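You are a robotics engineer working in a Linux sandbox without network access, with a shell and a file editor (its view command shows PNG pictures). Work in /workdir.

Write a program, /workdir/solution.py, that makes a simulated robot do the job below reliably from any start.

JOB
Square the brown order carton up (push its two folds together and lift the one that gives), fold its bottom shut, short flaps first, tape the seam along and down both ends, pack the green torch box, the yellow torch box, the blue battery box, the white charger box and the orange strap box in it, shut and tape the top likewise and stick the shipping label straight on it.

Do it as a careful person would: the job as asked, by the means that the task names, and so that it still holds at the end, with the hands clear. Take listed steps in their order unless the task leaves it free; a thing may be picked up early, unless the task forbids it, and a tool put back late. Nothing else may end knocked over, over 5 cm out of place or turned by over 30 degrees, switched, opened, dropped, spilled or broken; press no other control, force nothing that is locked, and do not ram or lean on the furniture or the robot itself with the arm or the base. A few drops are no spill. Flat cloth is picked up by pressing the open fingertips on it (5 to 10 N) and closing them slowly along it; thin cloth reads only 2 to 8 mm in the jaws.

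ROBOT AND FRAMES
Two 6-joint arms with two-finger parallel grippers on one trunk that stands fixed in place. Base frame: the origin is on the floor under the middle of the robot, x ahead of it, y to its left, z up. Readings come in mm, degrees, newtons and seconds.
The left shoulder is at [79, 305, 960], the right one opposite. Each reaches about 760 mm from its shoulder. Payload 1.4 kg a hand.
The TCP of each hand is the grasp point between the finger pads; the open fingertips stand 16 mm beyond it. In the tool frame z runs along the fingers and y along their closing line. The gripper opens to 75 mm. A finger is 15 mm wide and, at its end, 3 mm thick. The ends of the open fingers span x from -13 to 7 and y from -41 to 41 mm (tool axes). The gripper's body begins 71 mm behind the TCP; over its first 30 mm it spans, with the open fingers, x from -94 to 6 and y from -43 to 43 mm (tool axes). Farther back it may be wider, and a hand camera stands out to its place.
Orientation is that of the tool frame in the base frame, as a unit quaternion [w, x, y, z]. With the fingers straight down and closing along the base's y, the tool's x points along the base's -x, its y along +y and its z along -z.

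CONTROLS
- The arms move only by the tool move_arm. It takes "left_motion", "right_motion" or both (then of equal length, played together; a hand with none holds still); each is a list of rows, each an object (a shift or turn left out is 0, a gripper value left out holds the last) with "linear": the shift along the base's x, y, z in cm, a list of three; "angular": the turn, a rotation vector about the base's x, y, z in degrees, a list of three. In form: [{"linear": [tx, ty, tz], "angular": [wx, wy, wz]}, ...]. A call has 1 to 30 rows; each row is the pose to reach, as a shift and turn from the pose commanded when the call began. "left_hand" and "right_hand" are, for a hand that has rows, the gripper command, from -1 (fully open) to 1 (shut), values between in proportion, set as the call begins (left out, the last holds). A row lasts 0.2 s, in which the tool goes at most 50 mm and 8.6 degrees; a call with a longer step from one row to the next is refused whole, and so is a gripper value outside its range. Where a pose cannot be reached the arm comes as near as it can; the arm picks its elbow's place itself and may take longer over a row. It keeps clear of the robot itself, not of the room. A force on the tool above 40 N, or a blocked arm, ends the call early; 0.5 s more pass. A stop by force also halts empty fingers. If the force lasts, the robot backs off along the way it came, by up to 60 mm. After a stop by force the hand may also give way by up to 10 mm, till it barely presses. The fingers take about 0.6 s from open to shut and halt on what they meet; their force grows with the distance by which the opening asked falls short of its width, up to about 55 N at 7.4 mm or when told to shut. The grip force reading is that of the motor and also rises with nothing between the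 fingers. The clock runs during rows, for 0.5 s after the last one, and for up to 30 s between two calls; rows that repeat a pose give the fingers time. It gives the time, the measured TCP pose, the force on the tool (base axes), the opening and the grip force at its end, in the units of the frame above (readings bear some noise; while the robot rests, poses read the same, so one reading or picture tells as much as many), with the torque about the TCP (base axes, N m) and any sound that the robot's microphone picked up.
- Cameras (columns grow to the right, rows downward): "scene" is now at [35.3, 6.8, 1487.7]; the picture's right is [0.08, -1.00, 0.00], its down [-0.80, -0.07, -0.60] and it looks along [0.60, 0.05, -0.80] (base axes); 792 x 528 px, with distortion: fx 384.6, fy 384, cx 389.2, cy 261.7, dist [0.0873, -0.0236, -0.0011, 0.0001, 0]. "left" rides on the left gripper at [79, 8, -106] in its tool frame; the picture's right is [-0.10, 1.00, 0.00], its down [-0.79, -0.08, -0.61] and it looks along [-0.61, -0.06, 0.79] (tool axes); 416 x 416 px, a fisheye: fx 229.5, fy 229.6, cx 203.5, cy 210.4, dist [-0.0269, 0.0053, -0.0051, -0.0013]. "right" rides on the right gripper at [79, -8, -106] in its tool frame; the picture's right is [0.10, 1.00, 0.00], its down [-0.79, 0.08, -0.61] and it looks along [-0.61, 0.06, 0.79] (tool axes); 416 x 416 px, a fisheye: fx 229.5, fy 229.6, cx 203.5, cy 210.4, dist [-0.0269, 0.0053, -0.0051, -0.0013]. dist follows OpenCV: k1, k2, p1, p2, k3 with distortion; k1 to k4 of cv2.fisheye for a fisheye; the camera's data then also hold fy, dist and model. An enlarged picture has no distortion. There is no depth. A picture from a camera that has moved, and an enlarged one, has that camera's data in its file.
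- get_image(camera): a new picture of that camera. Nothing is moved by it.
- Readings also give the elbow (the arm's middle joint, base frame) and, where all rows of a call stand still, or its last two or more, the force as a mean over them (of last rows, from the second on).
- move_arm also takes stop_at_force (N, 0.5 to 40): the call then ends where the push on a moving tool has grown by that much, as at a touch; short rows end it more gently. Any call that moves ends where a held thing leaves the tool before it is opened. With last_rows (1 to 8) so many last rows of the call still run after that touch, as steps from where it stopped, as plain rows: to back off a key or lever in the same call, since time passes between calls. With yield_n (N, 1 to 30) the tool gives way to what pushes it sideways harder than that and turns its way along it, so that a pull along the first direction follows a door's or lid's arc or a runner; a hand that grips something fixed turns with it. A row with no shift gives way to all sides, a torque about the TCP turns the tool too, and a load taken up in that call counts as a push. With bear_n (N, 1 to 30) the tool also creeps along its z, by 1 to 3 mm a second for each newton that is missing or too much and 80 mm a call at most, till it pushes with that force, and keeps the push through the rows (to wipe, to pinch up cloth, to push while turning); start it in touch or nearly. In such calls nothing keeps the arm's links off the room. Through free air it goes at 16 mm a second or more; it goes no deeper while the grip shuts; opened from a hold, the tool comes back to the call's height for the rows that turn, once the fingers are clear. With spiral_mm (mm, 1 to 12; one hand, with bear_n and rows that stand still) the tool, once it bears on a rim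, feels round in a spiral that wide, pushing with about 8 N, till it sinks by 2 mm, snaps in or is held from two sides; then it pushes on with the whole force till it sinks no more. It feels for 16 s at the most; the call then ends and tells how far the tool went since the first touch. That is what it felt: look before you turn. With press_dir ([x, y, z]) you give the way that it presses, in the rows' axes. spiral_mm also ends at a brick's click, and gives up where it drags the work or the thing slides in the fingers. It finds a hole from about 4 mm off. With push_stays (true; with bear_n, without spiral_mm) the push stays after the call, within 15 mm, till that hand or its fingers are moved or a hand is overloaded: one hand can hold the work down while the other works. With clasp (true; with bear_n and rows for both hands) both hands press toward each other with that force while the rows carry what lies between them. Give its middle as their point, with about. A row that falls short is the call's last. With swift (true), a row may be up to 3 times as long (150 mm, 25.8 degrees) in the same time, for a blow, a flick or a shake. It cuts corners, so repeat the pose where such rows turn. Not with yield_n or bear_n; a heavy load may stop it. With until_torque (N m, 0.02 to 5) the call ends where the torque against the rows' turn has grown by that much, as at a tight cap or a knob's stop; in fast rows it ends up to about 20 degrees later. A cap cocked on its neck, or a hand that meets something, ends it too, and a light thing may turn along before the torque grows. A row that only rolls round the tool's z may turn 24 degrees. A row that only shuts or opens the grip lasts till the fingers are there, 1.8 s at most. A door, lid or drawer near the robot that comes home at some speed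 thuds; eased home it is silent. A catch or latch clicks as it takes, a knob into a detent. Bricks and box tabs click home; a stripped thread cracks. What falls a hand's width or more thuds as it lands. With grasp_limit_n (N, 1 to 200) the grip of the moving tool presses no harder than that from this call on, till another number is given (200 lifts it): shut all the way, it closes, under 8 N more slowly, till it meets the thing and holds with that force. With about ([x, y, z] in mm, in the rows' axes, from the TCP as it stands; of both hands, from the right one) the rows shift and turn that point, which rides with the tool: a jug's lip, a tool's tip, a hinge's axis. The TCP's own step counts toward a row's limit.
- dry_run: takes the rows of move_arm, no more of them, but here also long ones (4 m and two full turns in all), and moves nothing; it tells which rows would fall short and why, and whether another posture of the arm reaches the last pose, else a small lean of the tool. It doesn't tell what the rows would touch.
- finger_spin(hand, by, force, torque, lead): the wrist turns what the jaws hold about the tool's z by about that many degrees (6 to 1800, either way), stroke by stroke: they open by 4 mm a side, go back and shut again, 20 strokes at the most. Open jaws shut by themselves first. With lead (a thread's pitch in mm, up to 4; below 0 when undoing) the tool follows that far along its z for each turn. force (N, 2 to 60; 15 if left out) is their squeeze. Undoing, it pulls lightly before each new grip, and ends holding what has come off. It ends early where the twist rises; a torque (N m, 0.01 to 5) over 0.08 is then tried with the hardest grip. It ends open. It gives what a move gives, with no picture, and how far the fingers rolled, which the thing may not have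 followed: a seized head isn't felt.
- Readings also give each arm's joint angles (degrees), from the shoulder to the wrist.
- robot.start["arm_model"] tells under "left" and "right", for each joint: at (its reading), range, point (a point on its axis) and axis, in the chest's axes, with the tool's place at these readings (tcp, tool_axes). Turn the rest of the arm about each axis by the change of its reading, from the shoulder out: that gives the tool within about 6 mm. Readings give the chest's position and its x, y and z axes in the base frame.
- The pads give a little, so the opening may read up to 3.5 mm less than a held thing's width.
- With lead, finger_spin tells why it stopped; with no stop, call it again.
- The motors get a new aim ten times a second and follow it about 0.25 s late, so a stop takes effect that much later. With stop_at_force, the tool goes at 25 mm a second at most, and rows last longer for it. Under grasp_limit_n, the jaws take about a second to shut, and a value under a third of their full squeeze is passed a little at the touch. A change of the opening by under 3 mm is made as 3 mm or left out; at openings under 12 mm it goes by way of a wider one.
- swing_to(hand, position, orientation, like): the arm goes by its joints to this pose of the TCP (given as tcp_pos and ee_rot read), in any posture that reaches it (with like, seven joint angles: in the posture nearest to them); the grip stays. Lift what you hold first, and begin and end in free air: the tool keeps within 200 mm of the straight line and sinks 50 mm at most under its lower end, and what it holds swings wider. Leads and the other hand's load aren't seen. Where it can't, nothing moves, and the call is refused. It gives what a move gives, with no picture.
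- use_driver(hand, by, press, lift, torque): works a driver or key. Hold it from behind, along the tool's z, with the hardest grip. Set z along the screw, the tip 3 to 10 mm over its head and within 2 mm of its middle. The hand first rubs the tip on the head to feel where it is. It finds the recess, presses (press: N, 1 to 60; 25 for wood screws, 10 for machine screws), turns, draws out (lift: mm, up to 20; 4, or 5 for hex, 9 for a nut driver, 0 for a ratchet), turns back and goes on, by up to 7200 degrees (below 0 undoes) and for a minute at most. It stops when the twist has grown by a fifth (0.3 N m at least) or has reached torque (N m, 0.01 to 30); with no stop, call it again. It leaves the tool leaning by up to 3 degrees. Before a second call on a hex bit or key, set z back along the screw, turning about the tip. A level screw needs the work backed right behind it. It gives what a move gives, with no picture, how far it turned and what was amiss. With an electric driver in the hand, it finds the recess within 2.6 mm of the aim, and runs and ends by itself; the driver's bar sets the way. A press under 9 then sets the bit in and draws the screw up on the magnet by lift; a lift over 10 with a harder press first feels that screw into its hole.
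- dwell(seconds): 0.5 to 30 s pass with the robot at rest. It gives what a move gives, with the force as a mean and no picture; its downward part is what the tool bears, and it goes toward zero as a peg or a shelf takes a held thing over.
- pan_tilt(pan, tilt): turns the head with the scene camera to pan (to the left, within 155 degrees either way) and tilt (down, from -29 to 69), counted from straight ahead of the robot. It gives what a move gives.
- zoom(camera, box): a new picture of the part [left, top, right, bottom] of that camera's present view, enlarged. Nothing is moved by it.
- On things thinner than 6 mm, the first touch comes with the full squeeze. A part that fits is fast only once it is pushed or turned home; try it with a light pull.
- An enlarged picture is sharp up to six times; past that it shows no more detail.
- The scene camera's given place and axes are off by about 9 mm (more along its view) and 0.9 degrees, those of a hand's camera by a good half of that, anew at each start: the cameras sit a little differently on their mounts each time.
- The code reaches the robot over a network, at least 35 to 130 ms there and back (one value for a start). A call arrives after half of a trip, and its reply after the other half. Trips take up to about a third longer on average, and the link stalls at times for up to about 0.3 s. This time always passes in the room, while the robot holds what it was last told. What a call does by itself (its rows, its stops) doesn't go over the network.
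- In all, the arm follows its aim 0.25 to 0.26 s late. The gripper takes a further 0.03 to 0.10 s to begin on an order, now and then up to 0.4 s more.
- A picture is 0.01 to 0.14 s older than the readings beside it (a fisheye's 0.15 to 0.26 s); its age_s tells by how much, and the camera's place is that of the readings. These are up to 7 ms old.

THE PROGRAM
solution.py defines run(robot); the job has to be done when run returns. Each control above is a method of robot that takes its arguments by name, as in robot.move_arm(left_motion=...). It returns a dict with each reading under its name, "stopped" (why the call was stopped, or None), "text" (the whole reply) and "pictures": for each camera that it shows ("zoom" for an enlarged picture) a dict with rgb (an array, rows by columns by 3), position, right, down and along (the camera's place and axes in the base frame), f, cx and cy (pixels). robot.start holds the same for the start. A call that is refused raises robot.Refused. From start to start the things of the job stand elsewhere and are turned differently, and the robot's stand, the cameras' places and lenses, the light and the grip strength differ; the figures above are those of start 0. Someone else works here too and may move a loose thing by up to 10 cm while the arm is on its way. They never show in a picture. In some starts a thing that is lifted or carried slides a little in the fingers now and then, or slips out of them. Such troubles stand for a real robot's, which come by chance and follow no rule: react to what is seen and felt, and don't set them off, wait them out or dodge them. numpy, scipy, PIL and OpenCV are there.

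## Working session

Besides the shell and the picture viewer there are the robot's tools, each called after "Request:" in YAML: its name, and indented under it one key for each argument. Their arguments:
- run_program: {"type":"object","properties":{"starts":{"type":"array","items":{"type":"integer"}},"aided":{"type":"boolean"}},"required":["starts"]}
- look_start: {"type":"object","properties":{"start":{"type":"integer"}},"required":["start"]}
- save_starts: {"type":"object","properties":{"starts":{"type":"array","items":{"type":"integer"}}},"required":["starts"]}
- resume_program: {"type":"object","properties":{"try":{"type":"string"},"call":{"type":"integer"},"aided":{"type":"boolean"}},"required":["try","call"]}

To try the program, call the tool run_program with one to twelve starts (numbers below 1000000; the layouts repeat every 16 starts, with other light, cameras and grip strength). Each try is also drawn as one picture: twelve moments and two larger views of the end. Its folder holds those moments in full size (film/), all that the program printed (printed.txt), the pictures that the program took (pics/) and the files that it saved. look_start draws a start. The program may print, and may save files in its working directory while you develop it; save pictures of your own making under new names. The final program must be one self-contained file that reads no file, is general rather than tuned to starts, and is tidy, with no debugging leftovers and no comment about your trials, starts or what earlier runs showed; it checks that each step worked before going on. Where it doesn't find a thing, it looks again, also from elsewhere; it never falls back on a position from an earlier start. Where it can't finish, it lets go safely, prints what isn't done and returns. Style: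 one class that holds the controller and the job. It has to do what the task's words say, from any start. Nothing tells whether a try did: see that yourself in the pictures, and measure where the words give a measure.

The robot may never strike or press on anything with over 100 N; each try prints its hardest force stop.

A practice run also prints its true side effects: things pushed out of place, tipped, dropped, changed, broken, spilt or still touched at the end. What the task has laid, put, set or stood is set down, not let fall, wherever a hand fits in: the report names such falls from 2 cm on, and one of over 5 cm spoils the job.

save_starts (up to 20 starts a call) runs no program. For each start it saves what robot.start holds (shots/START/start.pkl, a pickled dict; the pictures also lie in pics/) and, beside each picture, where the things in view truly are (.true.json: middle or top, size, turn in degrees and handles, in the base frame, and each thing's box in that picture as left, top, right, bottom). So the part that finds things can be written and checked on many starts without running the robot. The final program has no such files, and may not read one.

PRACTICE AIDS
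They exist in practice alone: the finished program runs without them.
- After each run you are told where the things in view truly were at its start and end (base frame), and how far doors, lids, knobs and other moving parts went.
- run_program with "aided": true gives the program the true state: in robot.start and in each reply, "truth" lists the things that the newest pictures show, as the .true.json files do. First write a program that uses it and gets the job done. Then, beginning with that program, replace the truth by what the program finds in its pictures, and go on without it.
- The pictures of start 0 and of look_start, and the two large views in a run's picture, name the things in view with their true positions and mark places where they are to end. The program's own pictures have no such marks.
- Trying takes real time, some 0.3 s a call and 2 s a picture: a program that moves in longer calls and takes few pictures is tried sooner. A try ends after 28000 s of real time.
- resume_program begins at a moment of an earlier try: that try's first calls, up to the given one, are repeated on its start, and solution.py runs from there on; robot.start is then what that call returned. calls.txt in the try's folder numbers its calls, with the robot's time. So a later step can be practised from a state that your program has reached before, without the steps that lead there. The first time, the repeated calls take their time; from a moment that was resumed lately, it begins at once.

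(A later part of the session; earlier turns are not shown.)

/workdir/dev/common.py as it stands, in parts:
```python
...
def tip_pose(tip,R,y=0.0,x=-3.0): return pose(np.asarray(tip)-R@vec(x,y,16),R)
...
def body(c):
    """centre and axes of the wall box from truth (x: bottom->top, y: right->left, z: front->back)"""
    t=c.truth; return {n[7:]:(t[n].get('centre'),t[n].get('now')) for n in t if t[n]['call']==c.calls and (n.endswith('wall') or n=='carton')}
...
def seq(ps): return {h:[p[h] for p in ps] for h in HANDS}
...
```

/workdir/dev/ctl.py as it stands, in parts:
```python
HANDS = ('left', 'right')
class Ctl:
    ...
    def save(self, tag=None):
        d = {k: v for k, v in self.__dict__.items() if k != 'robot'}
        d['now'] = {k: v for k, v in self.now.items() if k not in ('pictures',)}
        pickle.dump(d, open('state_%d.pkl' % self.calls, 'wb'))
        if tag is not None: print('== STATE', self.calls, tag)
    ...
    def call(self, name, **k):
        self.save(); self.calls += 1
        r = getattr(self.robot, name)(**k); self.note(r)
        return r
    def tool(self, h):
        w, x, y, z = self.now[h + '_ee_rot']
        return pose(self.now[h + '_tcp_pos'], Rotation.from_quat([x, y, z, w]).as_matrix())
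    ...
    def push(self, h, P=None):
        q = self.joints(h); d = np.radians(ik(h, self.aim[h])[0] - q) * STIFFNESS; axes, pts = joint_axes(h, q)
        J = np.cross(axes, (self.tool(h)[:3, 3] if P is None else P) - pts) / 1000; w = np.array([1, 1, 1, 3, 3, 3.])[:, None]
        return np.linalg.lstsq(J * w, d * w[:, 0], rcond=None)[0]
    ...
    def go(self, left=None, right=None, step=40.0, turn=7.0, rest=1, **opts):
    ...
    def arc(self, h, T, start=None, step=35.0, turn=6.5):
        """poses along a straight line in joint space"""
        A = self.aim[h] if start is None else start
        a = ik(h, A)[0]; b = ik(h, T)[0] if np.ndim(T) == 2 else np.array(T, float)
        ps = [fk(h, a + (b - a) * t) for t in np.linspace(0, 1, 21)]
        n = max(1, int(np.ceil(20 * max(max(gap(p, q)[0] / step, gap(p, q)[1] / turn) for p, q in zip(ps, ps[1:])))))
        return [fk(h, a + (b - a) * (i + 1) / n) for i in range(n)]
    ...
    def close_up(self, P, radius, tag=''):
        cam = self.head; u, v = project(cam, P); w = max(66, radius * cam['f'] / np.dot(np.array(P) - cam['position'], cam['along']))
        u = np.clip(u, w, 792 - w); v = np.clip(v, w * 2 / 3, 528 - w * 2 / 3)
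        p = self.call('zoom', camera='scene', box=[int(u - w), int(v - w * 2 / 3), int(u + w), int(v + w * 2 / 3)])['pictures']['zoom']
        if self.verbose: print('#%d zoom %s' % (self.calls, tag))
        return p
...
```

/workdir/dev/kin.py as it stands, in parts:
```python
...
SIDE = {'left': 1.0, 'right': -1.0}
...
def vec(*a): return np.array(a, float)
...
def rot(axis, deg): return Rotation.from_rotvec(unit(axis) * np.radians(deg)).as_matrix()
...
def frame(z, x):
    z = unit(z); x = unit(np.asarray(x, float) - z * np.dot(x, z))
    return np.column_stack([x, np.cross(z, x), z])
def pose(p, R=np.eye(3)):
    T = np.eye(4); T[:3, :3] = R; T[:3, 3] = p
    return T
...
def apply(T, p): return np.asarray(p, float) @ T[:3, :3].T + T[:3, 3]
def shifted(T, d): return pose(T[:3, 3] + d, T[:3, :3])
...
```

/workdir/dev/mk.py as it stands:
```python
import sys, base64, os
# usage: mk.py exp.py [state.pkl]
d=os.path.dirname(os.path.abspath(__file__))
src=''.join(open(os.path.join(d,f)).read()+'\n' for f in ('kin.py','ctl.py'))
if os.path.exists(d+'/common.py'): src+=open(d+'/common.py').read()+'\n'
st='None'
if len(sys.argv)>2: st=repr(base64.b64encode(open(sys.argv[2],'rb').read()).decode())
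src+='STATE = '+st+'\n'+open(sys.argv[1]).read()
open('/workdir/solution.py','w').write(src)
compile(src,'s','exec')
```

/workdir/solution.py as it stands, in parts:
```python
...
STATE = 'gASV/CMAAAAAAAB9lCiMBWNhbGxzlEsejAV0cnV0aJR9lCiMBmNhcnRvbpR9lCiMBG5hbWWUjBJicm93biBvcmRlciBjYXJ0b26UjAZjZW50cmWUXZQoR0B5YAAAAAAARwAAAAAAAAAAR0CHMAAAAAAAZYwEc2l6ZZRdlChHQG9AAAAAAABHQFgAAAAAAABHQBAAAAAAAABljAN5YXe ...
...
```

Request:
resume_program:
  try: "027_start9"
  call: 30
  aided: true

```text
start 9: the program ran to its end; ended at 69 s after 18 calls; force stops 0; side effects: none; picture: runs/039_start9/film.png
truly, at the start (base frame, mm): brown order carton middle [399.0, 126.0, 742.0], turned -87.0 degrees; green torch box middle [551.0, 375.0, 776.0], turned -128.0 degrees; brown order carton inside top [357.0, 124.0, 833.0], turned -87.0 degrees; yellow torch box middle [480.0, 431.0, 776.0], turned -128.0 degrees; blue battery box middle [450.0, 521.0, 759.0], turned -128.0 degrees; white charger box middle [385.0, 440.0, 765.0], turned -128.0 degrees; orange strap box middle [363.0, 524.0, 760.0], turned -128.0 degrees; shipping label middle [488.0, -412.0, 823.0], turned -83.0 degrees; brown order carton back bottom flap middle [314.0, -58.0, 752.0], turned to 0.0 degrees (shut 90.0, open 0.0); brown order carton front bottom flap middle [305.0, 122.0, 742.0], turned to 0.0 degrees (shut 90.0, open 0.0); brown order carton back wall middle [407.0, -54.0, 752.0], turned to 178.0 degrees (shut 90.0, open 0.0); brown order carton left bottom flap middle [308.0, 157.0, 749.0], turned to 0.0 degrees (shut 90.0, open 0.0); order board middle [457.0, 449.0, 744.0], turned -128.0 degrees; brown order carton left wall middle [397.0, 161.0, 749.0], turned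 to 2.0 degrees (shut 90.0, open 0.0); brown order carton back top flap middle [501.0, -49.0, 752.0], turned to 0.0 degrees (shut 90.0, open 0.0); brown order carton left top flap middle [487.0, 165.0, 749.0], turned to 0.0 degrees (shut 90.0, open 0.0)
truly, at the end (base frame, mm): brown order carton middle [285.0, -1.0, 879.0], turned -87.0 degrees; green torch box middle [551.0, 375.0, 776.0], turned -128.0 degrees; brown order carton inside top [377.0, 3.0, 921.0], turned -87.0 degrees; yellow torch box middle [480.0, 431.0, 776.0], turned -128.0 degrees; blue battery box middle [450.0, 521.0, 759.0], turned -128.0 degrees; white charger box middle [385.0, 440.0, 765.0], turned -128.0 degrees; shipping label middle [488.0, -412.0, 823.0], turned -83.0 degrees; brown order carton right wall middle [383.0, -129.0, 879.0], turned to 86.5 degrees (shut 90.0, open 0.0); brown order carton left wall middle [371.0, 124.0, 879.0], turned to 86.5 degrees (shut 90.0, open 0.0); brown order carton left top flap middle [371.0, 124.0, 789.0], turned to -0.0 degrees (shut 90.0, open 0.0); brown order carton right top flap middle [382.0, -129.0, 789.0], turned to -0.1 degrees (shut 90.0, open 0.0); brown order carton right bottom flap middle [382.0, -129.0, 969.0], turned to -0.1 degrees (shut 90.0, open 0.0); brown order carton left bottom flap middle [371.0, 124.0, 969.0], turned to -0.0 degrees (shut 90.0, open 0.0); red tape gun middle [405.0, -278.0, 777.0], turned -1.0 degrees; brown order carton back wall middle [469.0, -4.0, 879.0], turned to 93.5 degrees (shut 90.0, open 0.0); packing tools board middle [416.0, -350.0, 744.0], turned -83.0 degrees
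truly, parts that move: brown order carton back bottom flap turns from 90 (shut) to 0 (open) degrees: 0 at the start, 0 to 0 on the way, 0 at the end; brown order carton front bottom flap turns from 90 (shut) to 0 (open) degrees: 0 at the start, 0 to 0 on the way, 0 at the end; brown order carton back wall turns from 90 (shut) to 0 (open) degrees: 178 at the start, 88.4 to 178 on the way, 93.5 at the end; brown order carton left bottom flap turns from 90 (shut) to 0 (open) degrees: 0 at the start, -0.1 to 0 on the way, -0 at the end; brown order carton left wall turns from 90 (shut) to 0 (open) degrees: 2 at the start, 2 to 91.6 on the way, 86.5 at the end; brown order carton back top flap turns from 90 (shut) to 0 (open) degrees: 0 at the start, 0 to 0 on the way, 0 at the end; brown order carton left top flap turns from 90 (shut) to 0 (open) degrees: 0 at the start, 0 to 0 on the way, -0 at the end; brown order carton right wall turns from 90 (shut) to 0 (open) degrees: 91.6 at the start, 86.5 to 91.6 on the way, 86.5 at the end
>> 34 clasp ([398.0, 128.0, 834.0], 90.0) ([419.0, -125.0, 834.0], 90.0) pitch 0 yaw 5 [ 2.7 -6.3 -1.2] [ 1.3  6.7 -1.2]
>> 36 up ([387.0, 126.0, 911.0], 87.7) ([386.0, -127.0, 914.0], 87.7) pitch 1 yaw -0 [-1.3 -4.9  1.9] [ 1.1  6.2 -0. ]
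>> 38 15 ([385.0, 126.0, 910.0], 87.7) ([386.0, -128.0, 914.0], 87.7) pitch 16 yaw -0 [ 0.5 -5.9  0.4] [-0.5  5.5  1.1]
>> 40 45 ([380.0, 126.0, 907.0], 87.5) ([384.0, -128.0, 913.0], 87.5) pitch 45 yaw -1 [ 0.2 -5.7  0.7] [-0.3  5.6  0.9]
>> 42 70 ([374.0, 126.0, 907.0], 86.7) ([383.0, -127.0, 914.0], 86.7) pitch 70 yaw -2 [ 0.4 -5.9  0.3] [-0.1  5.6  0.7]
>> 44 88 ([372.0, 126.0, 907.0], 86.6) ([384.0, -127.0, 914.0], 86.6) pitch 87 yaw -31 [ 0.4 -5.8  0.7] [-0.4  5.7  0.5]
>> 46 down ([372.0, 124.0, 879.0], 86.5) ([383.0, -129.0, 879.0], 86.5) pitch 90 yaw -180 [-0.6 -6.1 -2.5] [-0.6  6.6 -0.8]
>> 48 free ([371.0, 124.0, 879.0], 86.5) ([383.0, -129.0, 879.0], 86.5) pitch 90 yaw -180 [-0.3  0.2 -0.5] [-0.2 -0.1 -0.4]
```

```bash
cd /workdir; cat >> dev/common.py <<'EOF'
def flaps(c,end='bottom'):
    t=c.truth; return {n.split()[1]:t[n]['now'] for n in t if n.endswith(end+' flap') and t[n]['call']==c.calls}
EOF
cat > dev/e15.py <<'EOF'
def run(robot):
    c=Ctl(robot,STATE); c.verbose=False
    C=pose([377,-2.5,927],rot(Z,2.5))
    def see(t):
        c.close_up(vec(380,0,950),300); b=body(c); print('>>',c.calls,t,flaps(c),b.get('left wall'),b.get('back wall'),c.push('left'),c.push('right'),apply(c.tool('left'),[1,0,16]))
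    def short(a,r=73,up=0):
        o={}
        for h in HANDS:
            s=SIDE[h]; f=np.radians(a); R=rot(X,-s*22)@rot(Y,-12)@frame(-Z,-X)
            o[h]=C@tip_pose(vec(-10,s*(125-r*np.sin(f)+5*np.cos(f)),r*np.cos(f)+5*np.sin(f)+up),R,x=1)
        return o
    c.go(left=shifted(c.aim['left'],vec(0,20,60)),right=shifted(c.aim['right'],vec(0,-20,60)))
    g=short(-35); c.go(left=c.arc('left',g['left']),right=c.arc('right',g['right']),grip={'left':0,'right':0})
    c.go(**seq([short(a) for a in range(-20,46,15)]),step=15,rest=1); see(40)
    c.go(**seq([short(a) for a in (55,70,85,95)]),step=15,rest=1); see(95)
    for a in (105,115,125,135): c.go(**short(a),step=15,rest=1); see(a)
    c.call('dwell',seconds=10)
    c.go(**seq([short(a) for a in (115,95,75,55,35)]),step=15,rest=1); see('back')
    c.call('dwell',seconds=10); see('later')
    c.save()
EOF
python3 dev/mk.py dev/e15.py runs/039_start9/state_48.pkl
```

```text
(no output)
```

Request:
resume_program:
  try: "039_start9"
  call: 48
  aided: true

```text
start 9: the program ran to its end; ended at 106 s after 19 calls; force stops 0; side effects: none; picture: runs/040_start9/film.png
truly, at the start (base frame, mm): brown order carton middle [399.0, 126.0, 742.0], turned -87.0 degrees; green torch box middle [551.0, 375.0, 776.0], turned -128.0 degrees; brown order carton inside top [357.0, 124.0, 833.0], turned -87.0 degrees; yellow torch box middle [480.0, 431.0, 776.0], turned -128.0 degrees; blue battery box middle [450.0, 521.0, 759.0], turned -128.0 degrees; white charger box middle [385.0, 440.0, 765.0], turned -128.0 degrees; orange strap box middle [363.0, 524.0, 760.0], turned -128.0 degrees; shipping label middle [488.0, -412.0, 823.0], turned -83.0 degrees; brown order carton back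 bottom flap middle [314.0, -58.0, 752.0], turned to 0.0 degrees (shut 90.0, open 0.0); brown order carton front bottom flap middle [305.0, 122.0, 742.0], turned to 0.0 degrees (shut 90.0, open 0.0); brown order carton back wall middle [407.0, -54.0, 752.0], turned to 178.0 degrees (shut 90.0, open 0.0); brown order carton left bottom flap middle [308.0, 157.0, 749.0], turned to 0.0 degrees (shut 90.0, open 0.0); order board middle [457.0, 449.0, 744.0], turned -128.0 degrees; brown order carton left wall middle [397.0, 161.0, 749.0], turned to 2.0 degrees (shut 90.0, open 0.0); brown order carton back top flap middle [501.0, -49.0, 752.0], turned to 0.0 degrees (shut 90.0, open 0.0); brown order carton left top flap middle [487.0, 165.0, 749.0], turned to 0.0 degrees (shut 90.0, open 0.0)
truly, at the end (base frame, mm): brown order carton middle [287.0, -3.0, 879.0], turned -88.0 degrees; green torch box middle [551.0, 375.0, 776.0], turned -128.0 degrees; brown order carton inside top [379.0, 0.0, 921.0], turned -88.0 degrees; yellow torch box middle [480.0, 431.0, 776.0], turned -128.0 degrees; blue battery box middle [450.0, 521.0, 759.0], turned -128.0 degrees; white charger box middle [385.0, 440.0, 765.0], turned -128.0 degrees; orange strap box middle [363.0, 524.0, 760.0], turned -128.0 degrees; shipping label middle [488.0, -412.0, 823.0], turned -83.0 degrees; brown order carton left bottom flap middle [375.0, 85.0, 948.0], turned to 56.6 degrees (shut 90.0, open 0.0); brown order carton right bottom flap middle [383.0, -91.0, 948.0], turned to 57.8 degrees (shut 90.0, open 0.0); brown order carton front bottom flap middle [286.0, -3.0, 973.0], turned to -0.9 degrees (shut 90.0, open 0.0); brown order carton right wall middle [383.0, -130.0, 879.0], turned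 to 87.9 degrees (shut 90.0, open 0.0); brown order carton left wall middle [375.0, 124.0, 879.0], turned to 87.9 degrees (shut 90.0, open 0.0); brown order carton back bottom flap middle [472.0, -3.0, 973.0], turned to -1.5 degrees (shut 90.0, open 0.0); brown order carton back wall middle [471.0, -3.0, 879.0], turned to 92.1 degrees (shut 90.0, open 0.0); brown order carton right top flap middle [383.0, -130.0, 789.0], turned to -0.1 degrees (shut 90.0, open 0.0)
truly, parts that move: brown order carton back bottom flap turns from 90 (shut) to 0 (open) degrees: 0 at the start, -1.5 to 0 on the way, -1.5 at the end; brown order carton front bottom flap turns from 90 (shut) to 0 (open) degrees: 0 at the start, -1.8 to 0.2 on the way, -0.9 at the end; brown order carton back wall turns from 90 (shut) to 0 (open) degrees: 178 at the start, 88.4 to 178 on the way, 92.1 at the end; brown order carton left bottom flap turns from 90 (shut) to 0 (open) degrees: 0 at the start, -0.1 to 99.9 on the way, 56.6 at the end; brown order carton left wall turns from 90 (shut) to 0 (open) degrees: 2 at the start, 2 to 91.6 on the way, 87.9 at the end; brown order carton back top flap turns from 90 (shut) to 0 (open) degrees: 0 at the start, 0 to 0 on the way, 0 at the end; brown order carton left top flap turns from 90 (shut) to 0 (open) degrees: 0 at the start, 0 to 0 on the way, -0 at the end; brown order carton right wall turns from 90 (shut) to 0 (open) degrees: 91.6 at the start, 86.5 to 91.6 on the way, 87.9 at the end
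   margin left -6.909859573460636
   margin right -6.909859573460636
   ! ['left hand out of reach, approached as far as the arm can: row 2 (row 2: joint 4 at its end (1 is at the shoulder); short by 33.0 mm and 0.0 degrees)', 'right hand out of reach, approached as far as the arm can: row 2 (row 2: joint 4 at its end (1 is at the shoulder); short by 31.0 mm and 0.0 degrees)']
   STOPPED None
#49  l p [384.  199.5 905.5] e [0. 0. 0.] F [ 4.4 -0.9  0.2] P [0.1 0.1 0.1] w 74.9 q [ 4 46 69 88 63  4]
#49  r p [ 384.1 -199.9  904.8] e [0. 0. 0.] F [-3.3  0.  -0.7] P [-0.  0.  0.] w 74.9 q [ 4 47 69 88 63  4]
>> 52 40 {'back': -0.1, 'front': 0.2, 'left': 28.6, 'right': 25.5} ([373.0, 124.0, 879.0], 86.5) ([470.0, -4.0, 879.0], 93.5) [ 0.7 -4.3 -3.8] [ 0.2  4.4 -4.8] [362.4  91.7 990.8]
>> 54 95 {'back': -1.5, 'front': -1.8, 'left': 78.2, 'right': 77.0} ([377.0, 124.0, 879.0], 87.5) ([473.0, -3.0, 879.0], 92.5) [ 1.  -3.3 -5.9] [ 0.5  2.5 -5.9] [366.8  52.  938.7]
>> 56 105 {'back': -1.5, 'front': -1.5, 'left': 89.3, 'right': 88.2} ([378.0, 124.0, 879.0], 87.9) ([474.0, -3.0, 879.0], 92.1) [ 0.8 -2.2 -4.8] [ 0.3  1.3 -4.8] [367.4  50.3 924.5]
>> 58 115 {'back': -1.5, 'front': -1.5, 'left': 99.9, 'right': 96.4} ([378.0, 124.0, 879.0], 87.9) ([474.0, -3.0, 879.0], 92.1) [ 0.5 -1.3 -3.7] [ 0.3  0.9 -5. ] [367.9  51.7 910.5]
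>> 60 125 {'back': -1.5, 'front': -1.2, 'left': 99.3, 'right': 98.0} ([377.0, 124.0, 879.0], 87.9) ([473.0, -3.0, 879.0], 92.1) [ 1.3 -1.3 -7. ] [ 1.2  1.3 -8. ] [369.1  48.9 910. ]
>> 62 135 {'back': -1.5, 'front': -1.2, 'left': 97.4, 'right': 98.0} ([377.0, 124.0, 879.0], 87.9) ([473.0, -3.0, 879.0], 92.1) [ 2.2 -0.4 -9.7] [  2.1   0.4 -10.1] [370.1  45.1 911.5]
>> 65 back {'back': -1.5, 'front': -0.9, 'left': 56.6, 'right': 57.8} ([375.0, 124.0, 879.0], 87.9) ([471.0, -3.0, 879.0], 92.1) [-0.2  0.1  0.7] [-0.   0.2  0.1] [364.1  85.2 987.8]
>> 67 later {'back': -1.5, 'front': -0.9, 'left': 56.6, 'right': 57.8} ([375.0, 124.0, 879.0], 87.9) ([471.0, -3.0, 879.0], 92.1) [-0.2 -0.2  0.4] [-0.1  0.2 -0.1] [364.3  85.2 988.2]
```

```bash
cd /workdir; cat dev/e5.py dev/e6.py; ls runs/00[2-9]*/pics runs/01[0-4]*/pics | grep -c png; ls tmp; cat dev/sheet.py
```

```text
def run(robot):
    c=Ctl(robot,STATE)
    c.go(left=c.arc('left',PARK['left']),right=c.arc('right',PARK['right']))
    c.look()
    g=c.truth['red tape gun']; G=pose(g['centre'],rot(Z,g['yaw']))
    H=pose([-52,-17,-6],rot(Y,-25)@frame(-Z,-X))
    T=G@H; up=shifted(T,vec(0,0,80))
    c.go(right=c.arc('right',up),grip={'right':60})
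    c.go(right=shifted(T,vec(0,0,35)),rest=2); 
    e=shifted(T,vec(0,0,35))[:3,3]-c.tool('right')[:3,3]
    c.go(right=shifted(T,e),step=15,rest=2)
    c.look('right')
    c.grip(right=0,rest=6); c.close_up(G[:3,3],220); c.tell('gun')
    c.go(right=shifted(T,vec(0,0,120)),step=15,rest=4)
    c.call('dwell',seconds=2); print(c.now['right_ft_force'],c.now['right_moment'],c.now['right_gripper_force'])
    c.close_up(G[:3,3]+vec(0,0,120),220); c.tell('gun'); print(np.round(c.tool('right')@inv(H),2)); c.look('right')
    c.save('held')
    # side view for the scene camera
    for nm,P,R in (('a',vec(470,-60,1080),rot(Z,40)@rot(Y,-35)),('b',vec(420,-60,1000),rot(Z,40)@rot(X,-60)),('c',vec(420,-100,1000),rot(Z,20)@rot(X,70))):
        T=pose(P,R)@H; print(ik('right',T))
        if ik('right',T)[1]<1: continue
        c.go(right=c.arc('right',T),rest=3)
        Gn=c.tool('right')@inv(H)
        c.close_up(apply(Gn,[30,0,0]),200); c.tell('gun'); print(np.round(Gn,2))
        c.close_up(apply(Gn,[120,-30,0]),70)
def run(robot):
    c=Ctl(robot,STATE); c.verbose=False
    H=pose([-52,-17,-6],rot(Z,5)@rot(Y,-25)@frame(-Z,-X))
    t=-rot(Z,25)@X; mid=vec(430,30,754+12)
    def at(s,d,F=0,up=0,pull=0):
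        G=gunpose(mid+t*s+Z*up,t,d)
        return loaded('right',G@H,(Z*4.5,apply(G,[12,0,0])),(-Z*F+t*pull,apply(G,ROLLER)))
    def see(tag):
        G=c.tool('right')@inv(H); P=apply(G,ROLLER); print(tag,'roller',P,'push',c.push('right',P)-Z*4.5, 'M',c.now['right_moment'])
        c.close_up(P-t*30,130)
    c.go(right=at(-40,20,8),step=10,rest=2); see('back')
    c.go(right=at(-40,20,20),step=10,rest=5); c.go(right=at(40,20,20),step=10,rest=2); see('20N')
    c.go(right=at(-40,50,12),step=10,rest=5); c.go(right=at(40,50,12),step=10,rest=2); see('d50')
    c.go(right=at(-60,68,12),step=10,rest=5); c.go(right=at(10,68,12),step=10,rest=2); see('d68')
    c.go(right=at(0,0,12),step=10,rest=5); c.go(right=at(70,0,12),step=10,rest=2); see('d0')
    c.go(right=at(40,-25,12),step=10,rest=5); c.go(right=at(110,-25,12),step=10,rest=2); see('d-25')
156
a.png
a.py
all0.png
all1.png
b.png
gs.py
s.png
t.py
import sys,glob,cv2,numpy as np
# usage: sheet.py run [cols] [width] [ids...]
run=sorted(glob.glob('/workdir/runs/%s*'%sys.argv[1]))[-1] if sys.argv[1]!='last' else sorted(glob.glob('/workdir/runs/*'))[-1]
cols=int(sys.argv[2]) if len(sys.argv)>2 else 3; W=int(sys.argv[3]) if len(sys.argv)>3 else 500
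fs=sorted(glob.glob(run+'/pics/*.png'),key=lambda f:int(f.split('/')[-1].split('_')[0]))
num=lambda f:int(f.split('/')[-1].split('_')[0])
if len(sys.argv)>4:
    keep=[]
    for a in sys.argv[4:]:
        if '-' in a: lo,hi=map(int,a.split('-')); keep+=[f for f in fs if lo<=num(f)<=hi]
        else: keep+=[f for f in fs if num(f)==int(a)]
    fs=keep
else: fs=[f for f in fs if num(f)>0]
H=W*2//3; ims=[]
for f in fs:
    im=cv2.imread(f); s=min(W/im.shape[1],H/im.shape[0]); im=cv2.resize(im,None,fx=s,fy=s,interpolation=cv2.INTER_AREA)
    c=np.zeros((H,W,3),np.uint8); c[:im.shape[0],:im.shape[1]]=im[:H,:W]
    cv2.putText(c,f.split('/')[-1][:-4],(3,14),0,0.5,(0,255,255),1); ims.append(c)
while len(ims)%cols: ims.append(np.zeros((H,W,3),np.uint8))
cv2.imwrite('/workdir/tmp/s.png',np.vstack([np.hstack(ims[i:i+cols]) for i in range(0,len(ims),cols)]))
print(run,len(fs))
```

```bash
cd /workdir && ls dev runs | head -120
```

```text
dev:
common.py
ctl.py
e1.py
e10.py
e11.py
e12.py
e13.py
e14.py
e15.py
e2.py
e2b.py
e2c.py
e3.py
e3b.py
e4.py
e5.py
e6.py
e7.py
e7b.py
e8.py
e9.py
e9b.py
e9c.py
kin.py
mk.py
sheet.py
util.py

runs:
002_start6
003_start8
004_start8
005_start8
006_start8
007_start8
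008_start8
009_start0
010_start8
011_start8
012_start8
013_start8
014_start8
015_start14
016_start14
017_start14
018_start14
019_start14
020_start14
021_start14
022_start14
023_start14
024_start14
025_start14
026_start9
027_start9
028_start9
029_start12
029_start6
029_start8
030_start12
031_start12
032_start8
033_start8
034_start8
035_start8
036_start9
037_start9
038_start9
039_start9
040_start9
```

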